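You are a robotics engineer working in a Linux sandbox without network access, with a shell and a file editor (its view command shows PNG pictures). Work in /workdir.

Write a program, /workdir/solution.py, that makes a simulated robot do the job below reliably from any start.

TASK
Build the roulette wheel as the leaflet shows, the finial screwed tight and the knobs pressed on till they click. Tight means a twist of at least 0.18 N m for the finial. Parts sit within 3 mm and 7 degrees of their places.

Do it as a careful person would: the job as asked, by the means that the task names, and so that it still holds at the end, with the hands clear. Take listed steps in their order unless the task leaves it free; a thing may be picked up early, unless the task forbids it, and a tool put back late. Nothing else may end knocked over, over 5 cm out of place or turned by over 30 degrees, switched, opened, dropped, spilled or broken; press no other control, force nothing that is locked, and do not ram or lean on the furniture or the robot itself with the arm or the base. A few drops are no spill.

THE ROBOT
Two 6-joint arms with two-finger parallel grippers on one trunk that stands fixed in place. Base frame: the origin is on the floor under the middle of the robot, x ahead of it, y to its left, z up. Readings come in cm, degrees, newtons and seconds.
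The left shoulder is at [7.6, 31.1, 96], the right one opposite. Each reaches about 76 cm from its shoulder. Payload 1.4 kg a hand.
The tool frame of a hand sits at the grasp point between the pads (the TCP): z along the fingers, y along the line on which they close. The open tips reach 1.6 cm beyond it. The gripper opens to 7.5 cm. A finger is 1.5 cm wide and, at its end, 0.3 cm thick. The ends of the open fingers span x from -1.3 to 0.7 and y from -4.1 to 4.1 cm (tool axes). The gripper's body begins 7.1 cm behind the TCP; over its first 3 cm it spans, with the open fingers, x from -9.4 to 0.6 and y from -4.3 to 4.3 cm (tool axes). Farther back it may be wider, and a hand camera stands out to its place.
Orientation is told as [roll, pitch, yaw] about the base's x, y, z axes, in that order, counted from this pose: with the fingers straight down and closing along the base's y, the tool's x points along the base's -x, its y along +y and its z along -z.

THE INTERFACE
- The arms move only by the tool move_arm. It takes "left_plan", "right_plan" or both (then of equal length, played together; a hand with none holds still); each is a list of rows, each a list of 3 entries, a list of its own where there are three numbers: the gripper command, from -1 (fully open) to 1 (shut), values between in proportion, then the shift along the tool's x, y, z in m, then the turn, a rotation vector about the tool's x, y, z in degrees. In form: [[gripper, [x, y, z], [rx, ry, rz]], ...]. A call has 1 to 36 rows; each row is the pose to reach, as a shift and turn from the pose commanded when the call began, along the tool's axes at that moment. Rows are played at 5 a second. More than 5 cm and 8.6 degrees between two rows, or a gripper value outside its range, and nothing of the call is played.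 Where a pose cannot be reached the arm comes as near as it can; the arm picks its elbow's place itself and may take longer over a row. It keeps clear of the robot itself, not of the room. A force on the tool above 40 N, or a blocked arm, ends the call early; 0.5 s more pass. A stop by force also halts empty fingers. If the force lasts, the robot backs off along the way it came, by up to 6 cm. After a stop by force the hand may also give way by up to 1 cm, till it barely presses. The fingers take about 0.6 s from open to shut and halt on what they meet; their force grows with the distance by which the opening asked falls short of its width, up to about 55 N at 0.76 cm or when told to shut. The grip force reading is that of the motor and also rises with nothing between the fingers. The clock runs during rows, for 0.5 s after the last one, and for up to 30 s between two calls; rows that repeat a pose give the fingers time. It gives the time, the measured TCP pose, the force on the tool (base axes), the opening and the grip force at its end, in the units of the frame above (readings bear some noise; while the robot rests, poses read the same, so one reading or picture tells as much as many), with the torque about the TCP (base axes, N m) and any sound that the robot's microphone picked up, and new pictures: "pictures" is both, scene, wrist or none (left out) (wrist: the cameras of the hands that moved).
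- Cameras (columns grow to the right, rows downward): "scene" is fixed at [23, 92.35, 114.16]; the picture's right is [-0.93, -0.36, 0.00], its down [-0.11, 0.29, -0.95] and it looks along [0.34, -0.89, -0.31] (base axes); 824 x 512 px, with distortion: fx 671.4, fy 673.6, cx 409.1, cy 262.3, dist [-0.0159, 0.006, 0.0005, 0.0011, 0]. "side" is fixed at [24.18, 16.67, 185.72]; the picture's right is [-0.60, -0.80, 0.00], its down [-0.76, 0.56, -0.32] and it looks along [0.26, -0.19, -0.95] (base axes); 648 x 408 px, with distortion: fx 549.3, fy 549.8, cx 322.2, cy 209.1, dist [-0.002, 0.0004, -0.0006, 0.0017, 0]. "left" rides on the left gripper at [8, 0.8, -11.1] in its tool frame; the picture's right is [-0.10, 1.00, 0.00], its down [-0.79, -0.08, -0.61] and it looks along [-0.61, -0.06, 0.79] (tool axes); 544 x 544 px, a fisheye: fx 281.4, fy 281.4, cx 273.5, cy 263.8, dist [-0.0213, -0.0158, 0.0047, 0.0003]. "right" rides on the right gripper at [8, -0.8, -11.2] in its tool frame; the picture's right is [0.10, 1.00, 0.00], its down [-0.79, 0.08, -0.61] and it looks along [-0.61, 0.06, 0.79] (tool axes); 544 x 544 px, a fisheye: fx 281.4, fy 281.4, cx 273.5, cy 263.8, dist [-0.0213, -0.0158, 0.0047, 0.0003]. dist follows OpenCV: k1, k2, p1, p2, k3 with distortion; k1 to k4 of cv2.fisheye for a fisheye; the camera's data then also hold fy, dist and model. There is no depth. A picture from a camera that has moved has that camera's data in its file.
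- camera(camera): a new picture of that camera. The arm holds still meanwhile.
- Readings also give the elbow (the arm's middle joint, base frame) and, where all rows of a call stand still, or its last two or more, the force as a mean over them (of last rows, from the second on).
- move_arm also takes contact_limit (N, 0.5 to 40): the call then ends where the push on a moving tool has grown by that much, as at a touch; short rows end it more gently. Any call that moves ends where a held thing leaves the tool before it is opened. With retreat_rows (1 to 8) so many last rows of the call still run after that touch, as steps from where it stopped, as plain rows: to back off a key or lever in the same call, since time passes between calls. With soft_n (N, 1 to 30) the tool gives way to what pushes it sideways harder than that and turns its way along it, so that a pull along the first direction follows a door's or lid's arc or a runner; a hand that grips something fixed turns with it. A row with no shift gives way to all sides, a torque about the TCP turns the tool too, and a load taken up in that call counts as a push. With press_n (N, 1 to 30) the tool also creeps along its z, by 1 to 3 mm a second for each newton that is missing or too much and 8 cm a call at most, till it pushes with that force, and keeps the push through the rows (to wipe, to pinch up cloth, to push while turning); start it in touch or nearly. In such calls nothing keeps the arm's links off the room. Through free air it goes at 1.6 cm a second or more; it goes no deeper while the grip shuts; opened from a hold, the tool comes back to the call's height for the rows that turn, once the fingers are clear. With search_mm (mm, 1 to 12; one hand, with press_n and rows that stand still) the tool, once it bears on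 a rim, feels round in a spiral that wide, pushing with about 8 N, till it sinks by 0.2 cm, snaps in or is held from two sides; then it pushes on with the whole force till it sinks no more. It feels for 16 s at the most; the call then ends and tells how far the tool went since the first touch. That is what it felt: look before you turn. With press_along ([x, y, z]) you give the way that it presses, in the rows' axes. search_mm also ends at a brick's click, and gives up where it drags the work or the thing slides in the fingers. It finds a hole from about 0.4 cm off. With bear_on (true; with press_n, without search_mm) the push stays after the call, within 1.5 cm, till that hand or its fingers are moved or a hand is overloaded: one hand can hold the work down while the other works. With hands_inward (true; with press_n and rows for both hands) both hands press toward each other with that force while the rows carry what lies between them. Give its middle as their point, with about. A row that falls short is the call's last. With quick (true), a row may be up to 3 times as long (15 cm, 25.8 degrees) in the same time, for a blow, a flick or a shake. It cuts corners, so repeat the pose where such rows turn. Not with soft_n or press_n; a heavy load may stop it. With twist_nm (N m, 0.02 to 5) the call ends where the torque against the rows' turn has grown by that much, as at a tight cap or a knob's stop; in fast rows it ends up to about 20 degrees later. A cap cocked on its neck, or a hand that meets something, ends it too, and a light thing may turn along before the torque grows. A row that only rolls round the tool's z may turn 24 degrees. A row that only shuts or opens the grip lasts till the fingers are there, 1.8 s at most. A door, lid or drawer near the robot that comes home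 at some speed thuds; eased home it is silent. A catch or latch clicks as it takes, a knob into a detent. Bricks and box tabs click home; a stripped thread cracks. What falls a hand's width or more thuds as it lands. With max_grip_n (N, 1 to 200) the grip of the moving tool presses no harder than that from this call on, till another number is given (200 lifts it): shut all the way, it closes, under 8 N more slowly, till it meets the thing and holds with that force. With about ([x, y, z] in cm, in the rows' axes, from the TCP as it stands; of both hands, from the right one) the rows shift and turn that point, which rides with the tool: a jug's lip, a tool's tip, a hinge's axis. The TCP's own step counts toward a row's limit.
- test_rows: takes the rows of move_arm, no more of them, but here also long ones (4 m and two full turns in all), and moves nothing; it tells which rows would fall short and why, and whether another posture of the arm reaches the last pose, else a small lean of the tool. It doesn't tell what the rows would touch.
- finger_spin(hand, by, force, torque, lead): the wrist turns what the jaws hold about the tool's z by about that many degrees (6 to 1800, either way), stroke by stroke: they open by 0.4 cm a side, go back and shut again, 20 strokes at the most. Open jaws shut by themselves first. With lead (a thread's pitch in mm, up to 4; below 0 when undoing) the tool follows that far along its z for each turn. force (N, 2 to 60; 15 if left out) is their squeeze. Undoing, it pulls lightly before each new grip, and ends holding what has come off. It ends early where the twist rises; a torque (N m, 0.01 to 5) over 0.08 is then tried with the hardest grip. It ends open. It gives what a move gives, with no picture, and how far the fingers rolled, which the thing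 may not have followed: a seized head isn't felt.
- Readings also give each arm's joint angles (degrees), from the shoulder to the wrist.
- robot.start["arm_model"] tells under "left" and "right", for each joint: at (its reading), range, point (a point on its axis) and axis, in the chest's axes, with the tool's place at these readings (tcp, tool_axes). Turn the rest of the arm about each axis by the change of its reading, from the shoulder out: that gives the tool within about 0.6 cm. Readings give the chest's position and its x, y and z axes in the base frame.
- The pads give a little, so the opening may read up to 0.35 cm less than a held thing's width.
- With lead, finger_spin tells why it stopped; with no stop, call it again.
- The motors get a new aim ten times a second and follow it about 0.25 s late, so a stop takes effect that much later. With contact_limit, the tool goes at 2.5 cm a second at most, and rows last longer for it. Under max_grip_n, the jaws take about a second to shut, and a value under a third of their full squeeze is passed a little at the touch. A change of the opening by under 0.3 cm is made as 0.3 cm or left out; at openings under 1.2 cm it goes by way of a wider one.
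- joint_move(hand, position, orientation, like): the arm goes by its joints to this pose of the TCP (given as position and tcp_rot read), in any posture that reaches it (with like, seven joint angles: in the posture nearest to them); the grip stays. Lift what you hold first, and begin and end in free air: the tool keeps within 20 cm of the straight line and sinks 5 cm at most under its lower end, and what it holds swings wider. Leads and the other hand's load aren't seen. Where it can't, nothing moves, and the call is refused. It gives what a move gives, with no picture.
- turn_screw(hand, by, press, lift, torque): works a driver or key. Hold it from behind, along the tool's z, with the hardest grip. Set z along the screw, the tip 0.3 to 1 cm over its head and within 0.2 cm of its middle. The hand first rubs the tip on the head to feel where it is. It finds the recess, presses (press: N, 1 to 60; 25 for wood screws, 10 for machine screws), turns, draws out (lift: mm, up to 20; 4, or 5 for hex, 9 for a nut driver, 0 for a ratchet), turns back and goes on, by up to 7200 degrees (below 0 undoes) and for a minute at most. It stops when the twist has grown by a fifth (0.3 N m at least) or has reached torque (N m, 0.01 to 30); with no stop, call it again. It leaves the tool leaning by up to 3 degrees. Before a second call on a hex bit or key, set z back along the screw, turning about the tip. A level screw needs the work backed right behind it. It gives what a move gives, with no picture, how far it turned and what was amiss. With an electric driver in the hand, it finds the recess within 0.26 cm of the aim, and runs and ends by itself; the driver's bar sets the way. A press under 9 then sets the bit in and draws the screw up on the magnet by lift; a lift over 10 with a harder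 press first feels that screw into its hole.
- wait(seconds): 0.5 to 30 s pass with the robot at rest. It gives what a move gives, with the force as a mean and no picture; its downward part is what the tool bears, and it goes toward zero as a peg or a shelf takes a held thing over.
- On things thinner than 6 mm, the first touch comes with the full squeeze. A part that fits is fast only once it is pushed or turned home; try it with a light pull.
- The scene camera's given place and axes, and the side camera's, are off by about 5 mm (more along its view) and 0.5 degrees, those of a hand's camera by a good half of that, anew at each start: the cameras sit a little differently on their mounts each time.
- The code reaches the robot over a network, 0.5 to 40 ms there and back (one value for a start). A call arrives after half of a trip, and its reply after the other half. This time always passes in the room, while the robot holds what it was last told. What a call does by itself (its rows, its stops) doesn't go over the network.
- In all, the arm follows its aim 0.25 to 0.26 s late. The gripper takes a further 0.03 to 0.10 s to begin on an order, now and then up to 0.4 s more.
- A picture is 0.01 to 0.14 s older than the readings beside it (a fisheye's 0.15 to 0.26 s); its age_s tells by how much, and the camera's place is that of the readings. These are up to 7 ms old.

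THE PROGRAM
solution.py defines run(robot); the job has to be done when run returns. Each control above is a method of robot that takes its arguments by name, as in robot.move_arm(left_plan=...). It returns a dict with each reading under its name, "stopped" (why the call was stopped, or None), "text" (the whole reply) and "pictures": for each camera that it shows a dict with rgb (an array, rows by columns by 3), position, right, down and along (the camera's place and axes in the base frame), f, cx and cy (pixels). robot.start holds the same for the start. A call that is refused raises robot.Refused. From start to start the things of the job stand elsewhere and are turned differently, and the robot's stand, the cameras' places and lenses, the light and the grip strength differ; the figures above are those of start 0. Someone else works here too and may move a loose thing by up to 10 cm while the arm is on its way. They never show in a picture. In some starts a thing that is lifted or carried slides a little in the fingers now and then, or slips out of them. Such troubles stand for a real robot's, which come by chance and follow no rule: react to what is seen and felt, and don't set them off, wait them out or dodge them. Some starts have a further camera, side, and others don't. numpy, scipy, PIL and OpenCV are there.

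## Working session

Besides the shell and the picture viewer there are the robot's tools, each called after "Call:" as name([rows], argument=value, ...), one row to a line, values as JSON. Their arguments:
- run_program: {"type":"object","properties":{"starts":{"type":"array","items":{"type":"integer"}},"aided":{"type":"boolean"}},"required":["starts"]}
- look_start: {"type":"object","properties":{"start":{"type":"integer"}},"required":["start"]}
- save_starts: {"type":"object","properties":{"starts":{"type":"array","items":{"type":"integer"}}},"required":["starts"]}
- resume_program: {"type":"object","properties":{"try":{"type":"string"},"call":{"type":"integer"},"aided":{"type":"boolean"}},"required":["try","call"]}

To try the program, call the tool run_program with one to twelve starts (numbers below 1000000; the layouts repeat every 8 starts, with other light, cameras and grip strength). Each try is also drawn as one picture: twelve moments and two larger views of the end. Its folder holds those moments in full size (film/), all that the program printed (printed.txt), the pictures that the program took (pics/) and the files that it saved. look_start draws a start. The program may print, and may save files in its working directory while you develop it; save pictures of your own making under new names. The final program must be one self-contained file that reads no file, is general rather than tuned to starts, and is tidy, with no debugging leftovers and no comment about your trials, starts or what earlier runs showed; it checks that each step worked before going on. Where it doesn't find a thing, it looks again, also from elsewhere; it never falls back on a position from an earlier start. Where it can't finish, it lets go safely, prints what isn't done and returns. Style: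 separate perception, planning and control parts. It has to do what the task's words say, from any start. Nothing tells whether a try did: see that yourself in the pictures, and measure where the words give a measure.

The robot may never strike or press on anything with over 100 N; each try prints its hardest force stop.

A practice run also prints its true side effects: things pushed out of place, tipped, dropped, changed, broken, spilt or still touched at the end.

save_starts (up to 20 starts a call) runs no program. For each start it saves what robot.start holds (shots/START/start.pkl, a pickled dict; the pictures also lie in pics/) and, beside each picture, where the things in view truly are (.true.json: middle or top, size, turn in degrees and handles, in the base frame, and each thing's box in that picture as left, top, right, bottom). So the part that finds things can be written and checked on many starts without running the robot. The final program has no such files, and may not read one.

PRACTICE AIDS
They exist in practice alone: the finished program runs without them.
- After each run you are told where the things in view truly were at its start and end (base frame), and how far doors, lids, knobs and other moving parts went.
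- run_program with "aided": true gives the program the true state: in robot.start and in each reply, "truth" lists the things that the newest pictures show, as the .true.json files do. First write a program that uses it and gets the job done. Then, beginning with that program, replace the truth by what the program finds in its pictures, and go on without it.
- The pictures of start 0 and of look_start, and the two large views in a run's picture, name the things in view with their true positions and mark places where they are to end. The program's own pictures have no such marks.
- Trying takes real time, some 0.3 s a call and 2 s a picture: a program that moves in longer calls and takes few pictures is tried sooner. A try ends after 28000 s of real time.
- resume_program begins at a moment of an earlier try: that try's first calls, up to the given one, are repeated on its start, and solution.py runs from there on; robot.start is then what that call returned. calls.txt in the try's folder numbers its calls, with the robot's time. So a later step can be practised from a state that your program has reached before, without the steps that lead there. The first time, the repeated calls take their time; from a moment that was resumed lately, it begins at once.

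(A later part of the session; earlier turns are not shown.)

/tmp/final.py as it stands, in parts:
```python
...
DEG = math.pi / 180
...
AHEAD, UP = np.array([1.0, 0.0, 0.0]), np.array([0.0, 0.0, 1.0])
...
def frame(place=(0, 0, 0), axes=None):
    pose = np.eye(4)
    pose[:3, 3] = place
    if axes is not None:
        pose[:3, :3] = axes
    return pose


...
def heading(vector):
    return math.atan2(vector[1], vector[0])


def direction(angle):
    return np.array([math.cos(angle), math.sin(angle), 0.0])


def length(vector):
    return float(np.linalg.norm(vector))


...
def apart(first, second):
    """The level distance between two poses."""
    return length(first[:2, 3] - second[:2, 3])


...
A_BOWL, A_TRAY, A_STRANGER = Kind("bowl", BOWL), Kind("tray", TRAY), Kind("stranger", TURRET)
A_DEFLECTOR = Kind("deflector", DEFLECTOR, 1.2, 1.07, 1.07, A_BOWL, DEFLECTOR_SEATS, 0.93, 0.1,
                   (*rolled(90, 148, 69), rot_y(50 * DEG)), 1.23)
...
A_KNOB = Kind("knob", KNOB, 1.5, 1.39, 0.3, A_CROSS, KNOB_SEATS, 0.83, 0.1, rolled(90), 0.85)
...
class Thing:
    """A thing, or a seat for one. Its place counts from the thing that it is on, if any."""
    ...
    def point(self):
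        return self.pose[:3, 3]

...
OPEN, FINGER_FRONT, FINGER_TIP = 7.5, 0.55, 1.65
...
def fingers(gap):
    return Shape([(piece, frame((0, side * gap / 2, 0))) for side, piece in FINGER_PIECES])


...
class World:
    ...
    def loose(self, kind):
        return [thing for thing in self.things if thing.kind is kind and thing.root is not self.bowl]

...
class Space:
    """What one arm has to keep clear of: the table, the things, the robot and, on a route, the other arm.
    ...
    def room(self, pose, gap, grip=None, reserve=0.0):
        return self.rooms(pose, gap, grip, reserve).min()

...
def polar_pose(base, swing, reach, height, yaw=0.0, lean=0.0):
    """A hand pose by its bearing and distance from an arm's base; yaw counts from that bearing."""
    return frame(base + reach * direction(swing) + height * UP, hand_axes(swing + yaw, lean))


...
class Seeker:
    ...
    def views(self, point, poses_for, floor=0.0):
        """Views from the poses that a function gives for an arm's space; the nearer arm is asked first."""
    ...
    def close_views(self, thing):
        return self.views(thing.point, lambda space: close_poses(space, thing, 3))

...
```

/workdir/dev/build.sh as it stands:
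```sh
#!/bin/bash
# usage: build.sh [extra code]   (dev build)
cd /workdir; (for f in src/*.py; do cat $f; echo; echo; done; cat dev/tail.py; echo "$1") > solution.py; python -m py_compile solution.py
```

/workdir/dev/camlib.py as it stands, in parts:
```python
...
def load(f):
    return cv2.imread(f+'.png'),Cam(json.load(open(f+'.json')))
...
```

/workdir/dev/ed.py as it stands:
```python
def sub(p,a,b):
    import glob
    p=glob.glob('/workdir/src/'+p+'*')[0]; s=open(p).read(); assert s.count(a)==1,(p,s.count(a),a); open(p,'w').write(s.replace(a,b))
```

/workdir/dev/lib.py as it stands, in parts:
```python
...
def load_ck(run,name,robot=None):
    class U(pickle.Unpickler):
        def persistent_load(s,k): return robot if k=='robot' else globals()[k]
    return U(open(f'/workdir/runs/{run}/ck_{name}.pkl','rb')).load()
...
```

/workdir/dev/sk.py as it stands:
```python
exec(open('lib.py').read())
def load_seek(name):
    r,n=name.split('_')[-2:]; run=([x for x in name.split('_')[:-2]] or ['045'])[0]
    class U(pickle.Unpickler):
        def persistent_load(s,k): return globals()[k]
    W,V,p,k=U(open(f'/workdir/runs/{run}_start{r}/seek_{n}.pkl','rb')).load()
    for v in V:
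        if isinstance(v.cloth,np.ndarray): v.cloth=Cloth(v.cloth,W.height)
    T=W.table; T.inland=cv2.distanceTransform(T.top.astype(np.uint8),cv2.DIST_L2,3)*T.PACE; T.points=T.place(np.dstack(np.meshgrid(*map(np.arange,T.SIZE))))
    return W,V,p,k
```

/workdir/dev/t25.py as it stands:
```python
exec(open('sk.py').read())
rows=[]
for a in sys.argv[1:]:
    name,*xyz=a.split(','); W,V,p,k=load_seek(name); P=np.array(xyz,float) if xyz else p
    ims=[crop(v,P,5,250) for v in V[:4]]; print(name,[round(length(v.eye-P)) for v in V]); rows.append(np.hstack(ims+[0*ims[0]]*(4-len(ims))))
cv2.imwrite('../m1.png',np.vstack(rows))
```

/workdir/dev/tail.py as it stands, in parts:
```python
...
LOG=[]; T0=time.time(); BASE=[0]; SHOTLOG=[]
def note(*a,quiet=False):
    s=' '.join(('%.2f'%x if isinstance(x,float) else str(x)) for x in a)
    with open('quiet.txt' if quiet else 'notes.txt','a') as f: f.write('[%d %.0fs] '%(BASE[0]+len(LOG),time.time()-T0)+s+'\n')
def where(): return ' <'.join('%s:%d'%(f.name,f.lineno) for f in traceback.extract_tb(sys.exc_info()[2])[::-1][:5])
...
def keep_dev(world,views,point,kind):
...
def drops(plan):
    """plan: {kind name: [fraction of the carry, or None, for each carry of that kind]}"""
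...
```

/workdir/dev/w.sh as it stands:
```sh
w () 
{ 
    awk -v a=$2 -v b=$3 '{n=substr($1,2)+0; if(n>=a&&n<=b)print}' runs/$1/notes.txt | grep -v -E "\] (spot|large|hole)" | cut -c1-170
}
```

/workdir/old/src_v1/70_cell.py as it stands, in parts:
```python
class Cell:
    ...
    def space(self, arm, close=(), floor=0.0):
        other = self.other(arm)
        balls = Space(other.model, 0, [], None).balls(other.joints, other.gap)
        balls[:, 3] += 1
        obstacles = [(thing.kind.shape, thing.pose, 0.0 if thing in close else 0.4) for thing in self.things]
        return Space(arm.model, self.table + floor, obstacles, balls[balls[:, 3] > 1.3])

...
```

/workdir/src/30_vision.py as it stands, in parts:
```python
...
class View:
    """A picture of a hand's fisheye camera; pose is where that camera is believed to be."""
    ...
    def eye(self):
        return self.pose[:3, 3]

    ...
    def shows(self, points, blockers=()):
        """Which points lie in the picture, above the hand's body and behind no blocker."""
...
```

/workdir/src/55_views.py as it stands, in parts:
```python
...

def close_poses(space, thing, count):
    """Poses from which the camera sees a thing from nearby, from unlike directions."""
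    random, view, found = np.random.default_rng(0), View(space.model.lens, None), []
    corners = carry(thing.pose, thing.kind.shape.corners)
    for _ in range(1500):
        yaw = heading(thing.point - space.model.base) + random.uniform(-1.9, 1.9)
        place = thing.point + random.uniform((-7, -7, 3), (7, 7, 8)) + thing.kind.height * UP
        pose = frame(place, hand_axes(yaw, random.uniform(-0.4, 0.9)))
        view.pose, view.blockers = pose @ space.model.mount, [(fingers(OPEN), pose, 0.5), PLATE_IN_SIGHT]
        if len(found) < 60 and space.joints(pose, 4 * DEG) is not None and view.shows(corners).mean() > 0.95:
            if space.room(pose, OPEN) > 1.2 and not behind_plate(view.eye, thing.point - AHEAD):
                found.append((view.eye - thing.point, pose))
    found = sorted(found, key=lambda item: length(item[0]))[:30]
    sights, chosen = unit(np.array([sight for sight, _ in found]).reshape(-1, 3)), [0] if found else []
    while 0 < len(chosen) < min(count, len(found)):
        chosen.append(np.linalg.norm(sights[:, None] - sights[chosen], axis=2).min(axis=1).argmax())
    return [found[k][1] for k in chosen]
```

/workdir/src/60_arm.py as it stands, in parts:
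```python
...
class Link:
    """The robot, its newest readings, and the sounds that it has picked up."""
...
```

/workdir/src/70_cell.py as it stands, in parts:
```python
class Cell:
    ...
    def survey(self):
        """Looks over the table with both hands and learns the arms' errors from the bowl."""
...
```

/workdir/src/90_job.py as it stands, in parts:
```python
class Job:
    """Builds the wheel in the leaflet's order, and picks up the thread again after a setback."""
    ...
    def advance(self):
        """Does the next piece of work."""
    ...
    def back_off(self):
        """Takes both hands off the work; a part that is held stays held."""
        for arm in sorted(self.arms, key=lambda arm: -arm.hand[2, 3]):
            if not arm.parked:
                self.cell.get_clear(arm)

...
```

```bash
cd /workdir; . dev/w.sh; w 043_start115 72 125; echo; w 046_start147 308 350; echo; w 051_start150 368 410; python - <<'EOF'
import pickle,numpy as np
for run,c in (('043_start115',81),('046_start147',320),('051_start150',381)):
    f=open(f'runs/{run}/log.pkl','rb'); pickle.load(f); k=0
    while k<c+1:
        n,kw,rep=pickle.load(f); k+=1
        if k>=c-4 and n=='move_arm':
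            s=[x for x in kw][0][:-5]; print(run,k,s,len(kw[s+'_plan']),rep['time'],rep[s+'_position'],rep[s+'_finger_gap'],(rep['stopped'] or '')[:20],rep.get('heard'))
EOF
```

```text
[73 140s] see tray 0.99 0.74 [ 0.11 -0.31  0.39 -0.56  0.14 -0.  ]
[73 140s] see deflector 0.93 1.00 [ 0.01  0.05  0.11 -0.14  0.07  0.23]
[75 142s] see deflector 0.93 1.00 [ 0.02  0.06  0.12 -0.04  0.17  0.04]
[77 144s] see deflector 0.91 1.00 [ 0.09  0.   -0.04 -0.12  0.19 -0.02]
[78 144s] closed deflector 1.08 [-0.16 -0.07  0.14]
[80 146s] held 0.85 0.78 [ 0.02 -0.02 -0.01 -1.   -0.77 -0.  ]
[81 148s] STOPPED move_arm stopped in row 8 (right hand): the held thing left the tool; the commanded pose is now the measured one
[81 148s] TROUBLE the deflector slipped out of the fingers play:1954 <follow:1960 <travel:2016 <go:2021 <seat:2219
[115 180s] bowl [ 0.    0.06 -0.17 -0.04 -0.12 -0.1 ]
[115 182s] stock [('rot', 43.8, -60.5), ('tra', 24.7, -58.8), ('cro', 43.4, -4.8), ('scr', 65.6, -24.3), ('tur', 30.3, -6.3), ('fin', 22.6, 2.3), ('bea', 23.3, -5.6), ('k
[115 182s] PLAN deflector right 0.7 lean 10 yaws 276 271 [ 22.85 -65.96] [ 44.98 -30.37  77.72]
[118 187s] see tray 0.99 0.75 [ 0.14 -0.38  0.38 -0.6   0.11  0.09]
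[118 187s] see deflector 0.38 1.00 [ 0.21  0.38 -0.15 -0.04  0.07 -0.54]
[118 187s] TROUBLE the deflector is not to be found approach:2145 <take:2161 <fetch:2516 <advance:2502 <build:2484
[120 189s] PLAN deflector right 0.7 lean 10 yaws 276 271 [ 22.53 -61.77] [ 44.98 -30.37  77.72]
[123 191s] see tray 0.99 0.89 [ 0.02 -0.01 -0.04 -0.59  0.05 -0.05]
[123 191s] see deflector 0.92 1.00 [ 0.01  0.08  0.09 -0.15  0.05  0.31]
[125 193s] see deflector 0.93 1.00 [ 0.05  0.07  0.11 -0.18  0.12 -0.15]

[309 411s] see bowl 0.88 0.88 [-0.03  0.02  0.02  0.04 -0.02 -0.03]
[309 411s] confirm rotor 0.90 0.98 [ 0.02 -0.01 -0.1  -0.26 -0.42 -0.03]
[309 411s] PLAN turret right 0.0 lean 10 yaws 45 1 [30.16 -6.06] [ 39.81 -29.51  81.07]
[312 414s] see turret 0.94 1.00 [ 0.26  0.3  -0.09  0.43  0.06 -0.01]
[314 416s] see turret 0.94 1.00 [0.01 0.07 0.05 0.05 0.01 0.01]
[316 418s] see turret 0.91 1.00 [ 0.07  0.04  0.03  0.02 -0.06 -0.07]
[317 419s] closed turret 2.19 [-0.17 -0.08 -0.14]
[319 421s] held 0.91 0.70 [ 0.    0.01  0.05 -0.32 -0.01  0.06]
[320 422s] STOPPED move_arm stopped in row 4 (right hand): the held thing left the tool; the commanded pose is now the measured one
[320 422s] TROUBLE the turret slipped out of the fingers play:2205 <follow:2211 <travel:2268 <go:2273 <seat:2557
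[334 438s] marks [[27.46, -4.01, 74.58, 0.59], [33.96, -25.01, 78.07, 0.31], [30.96, -17.76, 80.37, 0.28], [48.71, -19.51, 79.57, 0.26], [46.46, -17.76, 79.77, 0.24]]
[343 453s] stray turret [27.46 -4.01 74.58] [27.98 -4.67 76.31] [-0.65  0.75 -0.14] [0.52 0.52 0.52 0.53 0.89 0.53 0.89 0.48 0.48 0.47 0.46 0.47]
[343 459s] PLAN turret left 16.5 lean 8 yaws -49 30 [27.98 -4.67] [46.57 33.49 76.25]
[347 465s] see turret 0.86 1.00 [ 0.   -0.55 -0.6  -1.47 -1.29 -0.23]
[349 467s] see turret 0.88 1.00 [-0.    0.   -0.03  0.48  0.35  0.05]

[368 666s] entered rotor 0.14 [ 0.02 -0.1 ] 5
[372 670s] see bowl 0.79 0.71 [-0.19 -0.1  -0.1  -0.42  0.53  0.33]
[372 670s] confirm rotor 0.92 0.96 [ 0.05  0.01 -0.01 -0.23 -0.03 -0.01]
[372 670s] PLAN turret right 0.0 lean 10 yaws 66 35 [26.08 14.88] [43.51 -3.4  80.9 ]
[375 673s] see turret 0.88 1.00 [0.05 0.36 0.08 0.51 0.13 0.01]
[377 674s] see turret 0.92 1.00 [-0.07  0.09  0.07  0.03  0.07  0.13]
[379 676s] see turret 0.92 1.00 [-0.05 -0.06 -0.09 -0.06  0.09  0.03]
[380 677s] closed turret 2.19 [0.1  0.05 0.18]
[381 678s] STOPPED move_arm stopped in row 7 (right hand): the held thing left the tool; the commanded pose is now the measured one
[381 678s] TROUBLE the turret slipped out of the fingers play:2224 <settle:2244 <rise:2303 <take:2528 <attempt:2889
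[396 695s] marks [[26.14, 15.23, 74.61, 0.67], [14.39, 3.98, 74.61, 0.33], [32.64, 4.48, 79.4, 0.29], [40.64, 10.48, 80.2, 0.27], [42.14, 3.48, 78.0, 0.26]]
[405 711s] stray turret [26.14 15.23 74.61] [26.13 14.91 74.5 ] [0. 0. 1.] [0.93 0.92 0.93 0.93 0.4  0.37 0.36 0.36 0.52 0.51 0.52 0.52]
[405 712s] PLAN turret right 0.0 lean 10 yaws 51 35 [26.13 14.91] [43.51 -3.4  80.9 ]
[409 718s] see turret 0.86 1.00 [-0.03  0.29  0.19  0.53  0.13  0.07]
043_start115 78 right 2 180.7 [22.2, -65.09, 78.31] 1.08  None
043_start115 79 right 13 183.8 [22.14, -65.13, 80.29] 1.08  None
043_start115 81 right 19 186.7 [35.53, -54.78, 83.56] 0.0 stopped in row 8 (ri None
043_start115 82 right 3 187.8 [35.53, -54.8, 83.56] 0.0  None
046_start147 317 right 2 676.1 [29.28, -7.38, 76.57] 2.19  None
046_start147 318 right 13 679.3 [29.28, -7.38, 78.48] 2.19  None
046_start147 320 right 14 681.5 [32.24, -11.19, 84.03] 0.0 stopped in row 4 (ri None
046_start147 321 right 3 682.6 [32.24, -11.19, 84.04] 0.0  None
051_start150 378 right 13 910.0 [26.87, 15.28, 77.42] 3.83  None
051_start150 380 right 2 911.3 [26.93, 15.39, 77.57] 2.19  None
051_start150 381 right 13 913.4 [26.99, 15.58, 79.66] 0.0 stopped in row 7 (ri None
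051_start150 382 right 3 914.5 [26.98, 15.58, 79.67] 0.0  None
```

```bash
cd /workdir; ls runs/045_start13[0-7]/seek_* runs/046*/seek_* runs/051*/seek_* | sed 's/runs\///; s/_start/_/; s/\/seek//; s/.pkl//' | tr '\n' ' '; . dev/w.sh; grep -E "DROP|marks|stray|TROUBLE|home|PLAN" runs/045_start132/notes.txt | sed -E 's/ <.*//' | cut -c1-200 | head -60
```

```text
045_130_85 045_130_94 045_131_1028 045_131_1045 045_131_1055 045_131_1064 045_131_290 045_131_299 045_131_368 045_131_378 045_131_387 045_131_396 045_131_479 045_131_488 045_131_548 045_131_557 045_131_618 045_131_627 045_131_689 045_131_698 045_131_817 045_131_826 045_132_105 045_132_157 045_132_166 045_132_183 045_132_192 045_132_230 045_132_240 045_132_292 045_132_346 045_132_356 045_132_99 045_133_488 045_133_498 045_133_507 045_133_516 045_133_524 045_136_159 045_136_168 045_136_234 045_136_243 045_136_99 045_137_138 045_137_373 045_137_382 045_137_406 046_142_363 046_142_372 046_143_284 046_143_292 046_144_192 046_146_369 046_146_379 046_146_401 046_146_410 046_146_433 046_146_442 046_146_464 046_146_473 046_146_495 046_146_504 046_147_334 046_147_343 051_148_414 051_148_426 051_148_435 051_148_444 051_148_458 051_148_467 051_149_332 051_149_341 051_150_396 051_150_405 051_152_720 051_152_729 051_152_746 051_152_755 051_152_772 051_152_781 051_152_798 051_152_807 051_152_824 051_152_833 051_152_850 051_152_859 051_152_876 051_152_885 051_152_902 051_152_911 051_152_928 051_152_937 051_152_954 051_152_963 051_153_724 051_153_730 051_154_326 051_154_335 [71 95s] PLAN deflector right 3.9 lean 35 yaws -40 -1 [ 61.29 -34.34] [56.62  2.73 77.39]
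[83 107s] DROP deflector 0.35 [ 62.49 -22.37  81.12]
[85 108s] TROUBLE the deflector was dropped on purpose travel:2981
[99 122s] marks [[78.71, -19.13, 75.79, 0.48], [53.21, -5.38, 78.19, 0.41], [57.96, -2.63, 79.49, 0.33], [52.46, -9.88, 80.09, 0.31], [48.46, -1.38, 75.49, 0.3]]
[105 130s] stray deflector [ 78.71 -19.13  75.79] [ 76.11 -19.22  75.55] [0.61 0.36 0.71] [0.81 0.8  0.83 0.85 0.84 0.87 0.83 0.81 0.   0.84 0.86 0.82 0.84 0.86 0.9  0.83 0.85 0.91 0.83 0.92]
[105 130s] PLAN deflector right 3.9 lean 35 yaws -40 -1 [ 57.6  -31.43] [56.62  2.73 77.39]
[129 160s] PLAN deflector right 3.9 lean 35 yaws -41 89 [ 60.79 -27.68] [45.9  13.7  77.36]
[140 171s] DROP deflector 0.70 [53.34  3.81 84.52]
[142 172s] TROUBLE the deflector was dropped on purpose travel:2981
[157 189s] marks [[45.67, 3.53, 75.46, 0.44], [45.67, 14.03, 78.16, 0.4], [37.92, 10.78, 78.16, 0.4], [53.42, 4.03, 75.46, 0.36], [38.42, -0.97, 75.46, 0.36]]
[166 205s] stray deflector [45.67  3.53 75.46] [46.52  2.94 76.98] [-0.55 -0.01 -0.84] [0.69 0.64 0.64 0.64 0.54 0.69 0.72 0.68 0.71 0.85 0.61 0.83 0.61 0.63 0.65 0.65 0.74 0.74 0.63 0.54]
[166 209s] PLAN deflector left 18.2 lean 27 yaws 2 60 [46.52  2.94] [40.62 43.07 74.99]
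[169 214s] TROUBLE the deflector is not where it was look:2402
[183 228s] marks [[45.52, 3.19, 78.46, 0.41], [53.27, -0.31, 75.46, 0.4], [53.27, 3.94, 75.46, 0.4], [38.02, 10.94, 78.16, 0.37], [53.77, 10.69, 78.16, 0.37]]
[192 241s] stray deflector [45.52  3.19 78.46] [47.04  2.73 80.  ] [-0.49  0.24 -0.84] [0.65 0.66 0.68 0.67 0.71 0.61 0.65 0.59 0.7  0.68 0.79 0.74 0.6  0.6  0.62 0.61 0.69 0.66 0.69 0.67]
[192 245s] PLAN deflector left 17.6 lean 42 yaws -25 30 [47.04  2.73] [45.07 38.62 74.99]
[215 265s] TROUBLE the deflector is not where it was look:2402
[230 280s] marks [[44.99, 2.06, 75.46, 0.45], [45.49, -8.19, 78.16, 0.41], [53.99, 3.56, 75.46, 0.36], [37.74, -4.94, 78.16, 0.34], [53.24, -5.19, 78.16, 0.34]]
[240 298s] stray deflector [44.99  2.06 75.46] [46.16  2.41 76.94] [-0.44  0.31 -0.84] [0.58 0.57 0.59 0.6  0.66 0.68 0.65 0.62 0.7  0.71 0.64 0.78 0.53 0.67 0.66 0.66 0.67 0.71 0.66 0.68]
[240 298s] PLAN deflector right 3.9 lean 35 yaws -41 89 [ 53.89 -28.6 ] [45.9  13.7  77.36]
[268 332s] PLAN deflector right 0.9 lean 10 yaws -41 -46 [ 50.2  -25.54] [37.81 -4.73 77.35]
[279 344s] DROP deflector 0.93 [37.66 -4.67 84.16]
[281 345s] TROUBLE the deflector was dropped on purpose travel:2981
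[292 356s] home deflector 0.57 [-0.04  0.04  0.17 -1.31  3.29  4.99]
[292 359s] stray deflector [37.81 -4.73 77.35] [37.79 -4.64 78.19] [-0.6  -0.8  -0.08] [0.55 0.55 0.58 0.57 0.78 0.71 0.89 0.22 0.   0.   0.   0.   0.67 0.64 0.75 0.72 0.7  0.66 0.63 0.64]
[292 360s] PLAN deflector right 1.0 lean 20 yaws -41 44 [ 56.82 -24.7 ] [53.36 -4.88 77.35]
[316 388s] PLAN deflector right 0.5 lean 10 yaws -41 89 [ 53.21 -21.71] [45.51 -8.25 77.34]
[330 402s] DROP deflector 0.55 [ 49.74 -14.24  81.09]
[332 403s] TROUBLE the deflector was dropped on purpose travel:2981
[346 417s] marks [[53.43, 0.71, 75.44, 0.38], [65.43, -14.79, 75.89, 0.37], [53.43, 3.21, 75.44, 0.37], [45.43, -8.29, 78.14, 0.36], [34.68, 2.96, 78.14, 0.34]]
[356 432s] stray deflector [53.43  0.71 75.44] [53.97  0.31 77.37] [ 0.6  -0.2  -0.78] [0.68 0.67 0.68 0.74 0.81 0.83 0.84 0.79 0.82 0.75 0.86 0.76 0.82 0.82 0.79 0.84 0.8  0.79 0.72 0.83]
[356 432s] PLAN deflector right 3.0 lean 30 yaws -40 89 [ 63.62 -30.66] [45.51 -8.25 77.34]
[383 466s] TROUBLE no arm can bring the deflector to its seat fetch:2801
[385 470s] TROUBLE no arm can bring the deflector to its seat fetch:2801
[387 474s] TROUBLE no arm can bring the deflector to its seat fetch:2801
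[389 478s] TROUBLE no arm can bring the deflector to its seat fetch:2801
[391 482s] TROUBLE no arm can bring the deflector to its seat fetch:2801
[393 486s] TROUBLE no arm can bring the deflector to its seat fetch:2801
[395 490s] TROUBLE no arm can bring the deflector to its seat fetch:2801
[397 493s] TROUBLE no arm can bring the deflector to its seat fetch:2801
[399 498s] TROUBLE no arm can bring the deflector to its seat fetch:2801
```

```bash
cd /workdir/dev; python t25.py 132_99,62.3,-23.1,74.8 132_346,49.6,-15.1,74.8 132_157,53.4,3.2,76 132_292,38.3,-7.3,78.5 136_99,49.7,-20.6,76.5
```

```text
132_99 [39, 29, 26, 35]
132_346 [26, 38, 35, 36]
132_157 [27, 38, 41, 28]
132_292 [10, 18, 14]
136_99 [13, 23, 13]
```

View /workdir/m1.png

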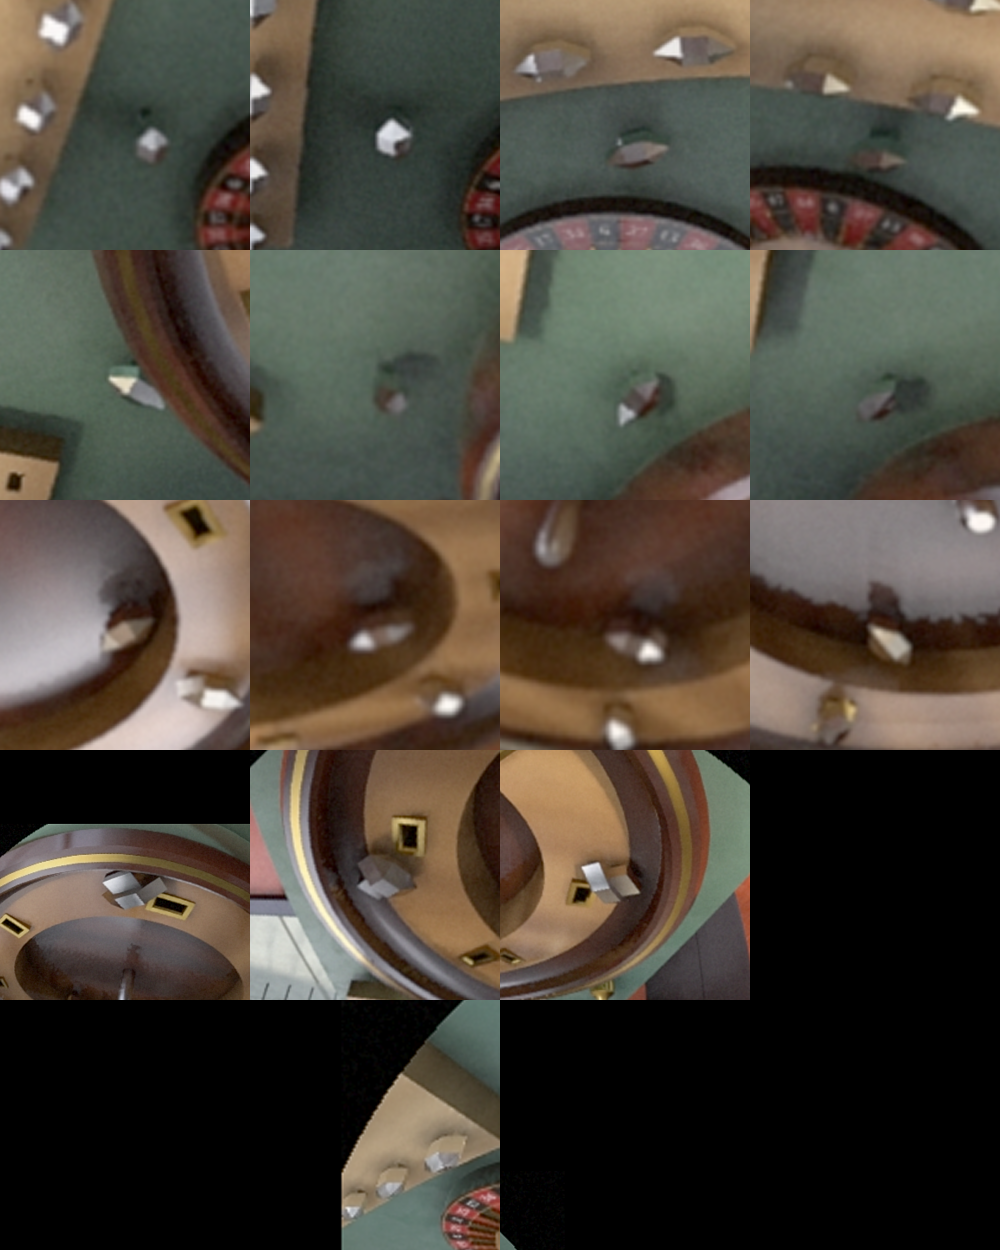

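```bash
cd /workdir; cp -r src dev/src_054; sed -n 1,46p src/35_calibration.py; sed -n 62,85p src/35_calibration.py; grep -n "^class \|^def \|    def " src/10_geometry.py; python - <<'EOF'
import json,glob
f=glob.glob('/workdir/shots/2/pics/*.true.json')[0]; j=json.load(open(f)); print(str(j)[:1200])
EOF
```

```text
# ---- where the hands truly are -------------------------------------------------------

class ArmModel:
    """Turns an arm's readings into the true pose of its hand and camera, and back."""

    # Joint offsets, joint gains, sag of three joints, three link lengths, tool shift, base shift.
    DEVIATIONS = np.concatenate([[3 * DEG] * 6, [0.007] * 6, [0.6 * DEG] * 3, [0.008] * 3, [0.1] * 3, [0.2] * 3])

    def __init__(self, base, mount, lens):
        self.base, self.mount, self.lens = base, mount, lens
        self.errors = np.zeros(len(self.DEVIATIONS))
        self.cloth = None

    def hand(self, joints, errors=None):
        offsets, gains, sag, stretch, tool, base = np.split(self.errors if errors is None else errors,
                                                            (6, 12, 15, 18, 21))
        true = joints + offsets + gains * joints
        true[1:4] += sag * (math.sin(joints[1]), math.cos(joints[1] + joints[2]), math.cos(joints[1:4].sum()))
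        *points, axes = arm_points(self.base + base, true)
        return frame(points[-1] + stretch @ np.diff(points, axis=0) + axes @ (HAND_OFFSET + tool), axes)

    def eye(self, hand):
        return carry(hand, self.mount[:3, 3])

    def joints(self, pose):
        """The readings at which the hand is truly at a pose; None if it is out of reach."""
        wanted = joints = joints_for(self.base, pose)
        for _ in range(3):
            reached = None if joints is None else joints_for(self.base, self.hand(joints))
            if reached is None:
                return None
            joints = joints + wanted - reached
        return joints

    def strain(self, joints, force, point):
        """The give of the joints when the hand pushes on a point with a force in N."""
        pose = self.hand(joints)
        slopes = np.array([step_between(pose, self.hand(joints + 1e-5 * axis)) for axis in np.eye(6)]) * 1e5
        return slopes @ np.r_[force, np.cross(point - pose[:3, 3], force)] / 100 / STIFFNESS

    def strength(self, pose, point):
        """How hard the hand can press down on a point before the robot takes the arm for blocked."""
        joints = self.joints(pose)
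        aim = self.hand(joints + self.strain(joints, -10 * UP, point))
        return 10 * MOST_GIVE / length(aim[:3, 3] - pose[:3, 3])

@dataclass
class Shot:
    """A picture with the readings beside it."""
    model: ArmModel
    picture: dict
    joints: np.ndarray
    gap: float
    load: tuple = None

    def view(self, past_load=True):
        """The picture at the camera's true pose; what the hand holds may count as hiding what is behind it."""
        hand = self.model.hand(self.joints)
        view = View(self.picture, hand @ self.model.mount)
        view.hand, view.blockers = hand, [(fingers(self.gap), hand, 0.08), PLATE_IN_SIGHT]
        if self.load and past_load:
            view.blockers.append((self.load[0], hand @ self.load[1], 0.08))
        view.cloth = self.model.cloth
        return view


class Sighting:
    """The bowl as one shot shows it, relative to the hand."""

    NOISE = spread(0.06, 0.04, 0.12 * DEG, 0.16 * DEG)
5:def rot_x(angle):
10:def rot_y(angle):
15:def rot_z(angle):
20:def rotation(vector):
24:def rotation_vector(matrix):
33:def frame(place=(0, 0, 0), axes=None):
41:def upright(place, yaw=0.0):
45:def inverse(pose):
49:def carry(pose, points):
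54:def localise(pose, points):
59:def nudged(pose, step):
64:def step_between(start, end):
68:def shifted(pose, shift):
72:def raised(pose, height):
76:def swung(pose, centre, angle):
81:def yaw_of(pose):
85:def tilt_of(pose):
89:def wrapped(angle, period=2 * math.pi):
93:def heading(vector):
97:def direction(angle):
101:def length(vector):
105:def unit(vectors):
109:def apart(first, second):
114:def spread(shift, height, tilt, yaw):
119:def spread_in(axes, deviations):
134:def edge_rows(points, tangents, step=ANY_STEP):
140:def line_edge(start, end, spacing, step=ANY_STEP):
147:def ring_edge(radius, height, spacing, step=ANY_STEP):
153:class Lathe:
160:    def __init__(self, outline, rings=(), flanks=(), limbs=()):
172:    def grid(self):
179:    def distance(self, points):
188:    def cuts(self, points, eye, margin):
208:    def edges(self, eye, spacing):
226:class Convex:
229:    def __init__(self, corners, lines=()):
234:    def distance(self, points):
239:    def cuts(self, points, eye, margin):
247:    def edges(self, eye, spacing):
251:def box(xs, ys, zs, lines=()):
255:class Shape:
258:    def __init__(self, solids, marks=None):
266:    def distance(self, points):
269:    def cuts(self, points, eye, margin):
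273:    def edges(self, eye, spacing):
{'time_s': 0.0, 'things': [{'name': 'roulette bowl', 'centre': [34.1, -30.6, 76.8], 'size': [30.3, 30.3, 5.7], 'yaw': -91.0, 'tilt': 0, 'foot_top_z': [74.0, 79.7], 'box': [220, 141, 358, 275]}, {'name': 'ball bearing', 'centre': [17.6, -7.5, 74.5], 'size': [3.0, 3.0, 1.0], 'yaw': -86.0, 'tilt': 0, 'foot_top_z': [74.0, 75.0], 'box': [191, 293, 207, 303]}, {'name': 'roulette rotor', 'centre': [42.3, -59.8, 79.0], 'size': [18.1, 18.1, 10.1], 'yaw': -89.0, 'tilt': 0, 'foot_top_z': [74.0, 84.1], 'box': [377, 120, 448, 196]}, {'name': 'turret', 'centre': [28.1, -7.8, 75.7], 'size': [3.0, 3.0, 3.4], 'yaw': -94.0, 'tilt': 0, 'foot_top_z': [74.0, 77.4], 'box': [186, 247, 203, 262]}, {'name': 'handle cross', 'centre': [43.6, -6.9, 74.7], 'size': [10.4, 10.4, 1.4], 'yaw': -18.0, 'tilt': 0, 'foot_top_z': [74.0, 75.4], 'box': [162, 169, 206, 212]}, {'name': 'ball deflector', 'centre': [22.8, -51.2, 76.0], 'size': [2.6, 1.2, 2.0], 'yaw': -100.0, 'tilt': 0, 'foot_top_z': [75.0, 76.9], 'box': [385, 239, 396, 246]}, {'name': 'ball deflector', 'centre': [22.0, -55.7, 76.0], 'size': [2.6, 1.2, 2.0], 'yaw': -100.0, 'tilt': 0, 'foot_top_z': [75.0, 76.9], 'box': [405, 239, 417, 246]}, {'name': 'ball def
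```

```bash
cd /workdir; sed -n 105,280p src/10_geometry.py
```

```text
def unit(vectors):
    return vectors / (np.linalg.norm(vectors, axis=-1, keepdims=True) + 1e-12)


def apart(first, second):
    """The level distance between two poses."""
    return length(first[:2, 3] - second[:2, 3])


def spread(shift, height, tilt, yaw):
    """The covariance of a pose that is known to within these amounts."""
    return np.diag(np.square([shift, shift, height, tilt, tilt, yaw]))


def spread_in(axes, deviations):
    """The covariance of a pose from its six deviations along and about the given axes."""
    both = np.kron(np.eye(2), axes)
    return both @ np.diag(np.square(deviations)) @ both.T


# ---- solids --------------------------------------------------------------------------
# A solid tells how far points are from it and which lines of sight it cuts, and it gives
# the edges seen from an eye as rows of (point, tangent, colour step across the edge).
# Its lumps are sets of points whose hulls together make up its silhouette, less what
# shows through both ends of its bore.

ANY_STEP = (0, 0, 0)


def edge_rows(points, tangents, step=ANY_STEP):
    rows = np.empty((len(points), 9))
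    rows[:, :3], rows[:, 3:6], rows[:, 6:] = points, tangents, step
    return rows


def line_edge(start, end, spacing, step=ANY_STEP):
    start, end = np.asarray(start, float), np.asarray(end, float)
    count = max(1, round(length(end - start) / spacing) - 1)
    along = np.arange(1, count + 1)[:, None] / (count + 1)
    return edge_rows(start + along * (end - start), unit(end - start), step)


def ring_edge(radius, height, spacing, step=ANY_STEP):
    angles = np.linspace(0, 2 * math.pi, int(np.clip(2 * math.pi * radius / spacing, 8, 140)), endpoint=False)
    c, s = np.cos(angles), np.sin(angles)
    return edge_rows(np.c_[radius * c, radius * s, height + 0 * c], np.c_[-s, c, 0 * c], step)


class Lathe:
    """A solid of revolution. Its outline of (radius, height) runs outward along the bottom.

    rings are the corners of the outline that show as edges, limbs those that show only against
    the background, and flanks the stretches that do so.
    """

    def __init__(self, outline, rings=(), flanks=(), limbs=()):
        self.outline = np.array(outline, float)
        self.rings, self.flanks, self.limbs = rings, flanks, limbs
        self.radius, self.top = self.outline.max(axis=0)
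        self.bottom = self.outline[:, 1].min()
        self.cell = 0.02 if self.radius < 4 else 0.04
        self.corners = np.vstack([ring_edge(radius, height, 1.5)[:, :3] for radius, height in self.outline])
        self.lumps = [np.vstack([ring_edge(radius, height, 0.3 + radius / 8)[:, :3] for radius, height in pair])
                      for pair in zip(self.outline, self.outline[1:]) if pair[1][1] > pair[0][1]]
        self.bore = [ring_edge(radius, height, 0.2)[:, :3] for radius, height in self.outline[[0, -1]] if radius]

    @cached_property
    def grid(self):
        corners = np.round(((self.outline - (0, self.bottom - 1)) / self.cell) * 16).astype(np.int32)
        solid = np.zeros(corners.max(axis=0)[::-1] // 16 + round(1 / self.cell), np.uint8)
        cv2.fillPoly(solid, [corners], 1, shift=4)
        outside, inside = (cv2.distanceTransform(part, cv2.DIST_L2, 0) for part in (1 - solid, solid))
        return (outside - np.maximum(inside - 1, 0)) * self.cell

    def distance(self, points):
        rows, columns = self.grid.shape
        column = np.hypot(points[..., 0], points[..., 1]) / self.cell
        row = (points[..., 2] - self.bottom + 1) / self.cell
        near_column, near_row = np.minimum(column, columns - 1), np.clip(row, 0, rows - 1)
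        near = self.grid[(near_row + 0.5).astype(int), (near_column + 0.5).astype(int)]
        beyond = np.hypot(column - near_column, row - near_row) * self.cell
        return np.where(beyond > 0, np.maximum(np.hypot(near, beyond), beyond + 0.98), near)

    def cuts(self, points, eye, margin):
        rays = eye - points
        far = np.linalg.norm(rays, axis=1)
        rays /= far[:, None]
        half = (self.top - self.bottom) / 2
        offset = points - (0, 0, self.bottom + half)
        middle = -(offset * rays).sum(axis=1)
        chord = np.sqrt(np.maximum(middle ** 2 - (offset ** 2).sum(axis=1) + self.radius ** 2 + half ** 2 + 0.3, 0))
        travelled, far = np.maximum(middle - chord, 0.12), np.minimum(far, middle + chord)
        cut = np.zeros(len(points), bool)
        live = np.flatnonzero(travelled < far)
        for _ in range(40):
            if not len(live):
                break
            free = self.distance(points[live] + travelled[live, None] * rays[live]) - margin
            cut[live] = free < 0
            travelled[live] += np.maximum(free, 0.1)
            live = live[(free >= 0) & (travelled[live] < far[live])]
        return cut

    def edges(self, eye, spacing):
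        found = [ring_edge(*self.outline[index], spacing) for index in self.rings]
        for index in self.limbs:
            rows = ring_edge(*self.outline[index], spacing)
            out = unit(rows[:, :2]) @ eye[:2] - self.outline[index, 0]
            facing = [rise * out > run * (eye[2] - rows[:, 2])
                      for run, rise in np.diff(self.outline[index - 1:index + 2], axis=0)]
            found.append(rows[facing[0] != facing[1]])
        for index in self.flanks:
            (low_r, low_z), (high_r, high_z) = self.outline[index:index + 2]
            cosine = (low_r + (high_r - low_r) * (eye[2] - low_z) / (high_z - low_z)) / (length(eye[:2]) + 1e-9)
            if abs(cosine) < 0.9:
                for side in (-1, 1):
                    out = direction(heading(eye) + side * math.acos(cosine))
                    found.append(line_edge(low_r * out + low_z * UP, high_r * out + high_z * UP, spacing))
        return found


class Convex:
    """The hull of some corners; lines are the pairs of corners that show as edges."""

    def __init__(self, corners, lines=()):
        self.corners, self.lines = np.array(corners, float), lines
        self.planes = np.unique(ConvexHull(self.corners).equations.round(6), axis=0)
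        self.box, self.lumps, self.bore = (self.corners.min(axis=0), self.corners.max(axis=0)), [self.corners], []

    def distance(self, points):
        beyond = np.linalg.norm(points - np.clip(points, *self.box), axis=-1)
        faces = (points @ self.planes[:, :3].T + self.planes[:, 3]).max(axis=-1)
        return np.where(faces > 0, np.maximum(faces, beyond), faces)

    def cuts(self, points, eye, margin):
        here = points @ self.planes[:, :3].T + self.planes[:, 3] - margin
        there = self.planes[:, :3] @ eye + self.planes[:, 3] - margin
        crossing = here / (here - there + 1e-12)
        enter = np.where(here > 0, np.where(there > 0, np.inf, crossing), 0).max(axis=1)
        leave = np.where((here <= 0) & (there > 0), crossing, 1).min(axis=1)
        return enter < leave

    def edges(self, eye, spacing):
        return [line_edge(self.corners[a], self.corners[b], spacing) for a, b in self.lines]


def box(xs, ys, zs, lines=()):
    return Convex(list(itertools.product(xs, ys, zs)), lines)


class Shape:
    """A thing made of placed solids; marks(spacing) gives further edges on its surface."""

    def __init__(self, solids, marks=None):
        self.solids = [item if isinstance(item, tuple) else (item, np.eye(4)) for item in solids]
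        self.marks = marks
        self.corners = np.vstack([carry(place, solid.corners) for solid, place in self.solids])
        self.lumps = [carry(place, lump) for solid, place in self.solids for lump in solid.lumps]
        self.bore = self.solids[0][0].bore
        self.extent = np.linalg.norm(self.corners, axis=1).max()

    def distance(self, points):
        return np.min([solid.distance(localise(place, points)) for solid, place in self.solids], axis=0)

    def cuts(self, points, eye, margin):
        return np.any([solid.cuts(localise(place, points), localise(place, eye), margin)
                       for solid, place in self.solids], axis=0)

    def edges(self, eye, spacing):
        """The edges that the shape itself does not hide from the eye."""
        found = list(self.marks(spacing)) if self.marks else []
        for solid, place in self.solids:
            for rows in solid.edges(localise(place, eye), spacing):
                found.append(edge_rows(carry(place, rows[:, :3]), rows[:, 3:6] @ place[:3, :3].T, rows[:, 6:]))
        rows = np.vstack(found)
        return rows[~self.cuts(rows[:, :3], eye, -0.015)]
```

```bash
cd /workdir; cat > dev/e_.py <<'EOF'
exec(open('/workdir/dev/ed.py').read())
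sub('55','''def close_poses(space, thing, count):''','''def overhead_poses(space, centre):
    """Poses from which the camera looks down, as steeply as can be, on a point and on six more round it."""
    model, view, found = space.model, View(space.model.lens, None), []
    for target in [centre] + [centre + 10 * direction(k * 60 * DEG) for k in range(6)]:
        swing, far = heading(target - model.base), length((target - model.base)[:2])
        poses = [polar_pose(model.base, swing, far - short, space.table + height - model.base[2], yaw * DEG, lean * DEG)
                 for short, height, yaw, lean in itertools.product(range(-6, 25, 3), (10, 14), (0, -50, 50), (0, 15, 30))]
        for pose in sorted(poses, key=lambda pose: length((model.eye(pose) - target) * (1, 1, 0.3)) + abs(pose[0, 1])):
            view.pose, view.blockers = pose @ model.mount, [(fingers(OPEN), pose, 1.0)]
            if view.shows(target[None])[0] and space.room(pose, OPEN, reserve=4 * DEG) > 1.5:
                found += [pose] * all(apart(pose, other) > 3 for other in found)
                break
    return found


def close_poses(space, thing, count):''')
EOF
python dev/e_.py
cat > dev/extra3.py <<'EOF'
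def real_run(robot):
    job=Job(robot); cell=job.cell; W=job.world; cell.survey(); rng=np.random.default_rng(int(os.getcwd().split('start')[-1]))
    TR=[]; real_pic=Link.picture
    def picture(self,side):
        rep=self.robot.camera(camera=side); t=rep.get('truth'); t=t['things'] if isinstance(t,dict) else t
        TR.extend(t or []); return rep['pictures'][side]
    Link.picture=picture
    fr=list(rng.permutation([0.06,0.15,0.3,0.45,0.6,0.8])+rng.uniform(-.04,.04,6)); drops({'deflector':[None,fr[0],fr[1],None]+fr[2:]})
    known=[]
    while W.loose(A_DEFLECTOR):
        try: job.advance()
        except Missing as m:
            if 'purpose' not in str(m): note('TROUBLE',m); job.back_off(); W.things=[t for t in W.things if t is not m.thing or t is W.bowl or t.kind is A_TRAY]; continue
            job.back_off(); TR.clear(); p=np.r_[m.thing.point[:2],W.height]
            V=job.seeker.views(p,lambda s:overhead_poses(s,p),floor=5); keep_dev(W,V,p,A_DEFLECTOR); n=len(LOG)
            B=[t for t in TR if t['name']=='roulette bowl']; off=np.r_[W.bowl.point[:2]-B[0]['centre'][:2],W.height-74] if B else np.zeros(3)
            D={tuple(t['centre']):t for t in TR if 'deflector' in t['name']}
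            have=[t.point for t in W.things if t.kind is A_DEFLECTOR]+known
            new=sorted(D,key=lambda c:-min([length((c+off-h)[:2]) for h in have]+[9]))[0]; q=new+off; known.append(q)
            note('STRAY',n,len(V),q,D[new])
            V=job.seeker.close_views(Thing(A_DEFLECTOR,frame(q-0.7*UP))); keep_dev(W,V,q,A_DEFLECTOR)
            pickle.dump((n,len(LOG),off,D,new,list(known)),open('truth_%d.pkl'%n,'wb'))
        except Trouble as t:
            note('TROUBLE',t,where()); job.back_off(); job.setbacks+=1
            if job.setbacks>4: break
EOF
dev/build.sh "$(cat dev/extra3.py)"; cat > dev/t30.py <<'EOF'
exec(open('sk.py').read())
class FA: pass
for r,ck in (('051_start148',None),('051_start152',None),('051_start155',None)):
    cks=sorted(int(f.split('_')[-1][:-4]) for f in glob.glob(f'/workdir/runs/{r}/ck_*.pkl')); job=load_ck(r,cks[2]); W=job.world
    for p in (W.loose(A_TRAY)[0].point,W.bowl.point,W.loose(A_KNOB)[0].point):
        arm=min(job.arms,key=lambda a:length(a.model.base-p)); t=time.time(); P=overhead_poses(Space(W,arm,floor=5),p)
        print(r,p,'%.1fs'%(time.time()-t),[tuple((arm.model.eye(q)-p).round().astype(int).tolist()) for q in P])
EOF
cd dev; python t30.py
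```

```text
051_start148 [ 57.37 -27.69  74.15] 0.1s [(-6, -1, 16), (-6, 5, 16), (-10, 6, 16), (-14, -1, 19), (-9, -9, 19), (-4, -9, 16)]
051_start148 [45.47  3.35 74.33] 0.0s [(-5, 4, 15), (2, 5, 15), (-1, 12, 15), (-7, 10, 21), (-11, 2, 21), (-9, -4, 15), (-4, -1, 15)]
051_start148 [17.88 15.22 74.35] 0.3s [(-1, 2, 25), (9, 2, 21), (3, 10, 21), (4, -7, 21)]
051_start152 [ 50.52 -27.2   74.06] 0.0s [(-4, -1, 19), (1, -1, 20), (-1, 6, 16), (-9, 6, 19), (-12, -1, 21), (-7, -9, 21), (-2, -9, 16)]
051_start152 [59.72  3.13 74.2 ] 0.1s [(-13, 8, 16), (-12, 10, 16), (-9, 14, 16), (-15, 4, 16), (-17, 1, 16)]
051_start152 [57.55 42.63 74.27] 0.1s [(-6, -1, 16), (-8, -3, 16), (-10, 4, 16), (-11, 7, 16), (-15, 0, 19), (-10, -8, 19), (-4, -8, 16)]
051_start155 [ 24.89 -59.07  75.06] 0.0s [(-1, 1, 20), (7, 2, 22), (3, 9, 20), (-6, 10, 20), (-11, 1, 20), (-6, -7, 20), (2, -6, 18)]
051_start155 [ 34.2  -30.82  74.5 ] 0.0s [(-2, -1, 21), (6, -1, 19), (4, 8, 21), (-6, 7, 21), (-12, -1, 21), (-7, -9, 21), (3, -9, 21)]
051_start155 [48.01  5.76 74.6 ] 0.0s [(-5, 4, 16), (-1, 6, 16), (-1, 12, 16), (-6, 10, 21), (-11, 2, 21), (-9, -4, 16), (-5, -1, 16)]
```

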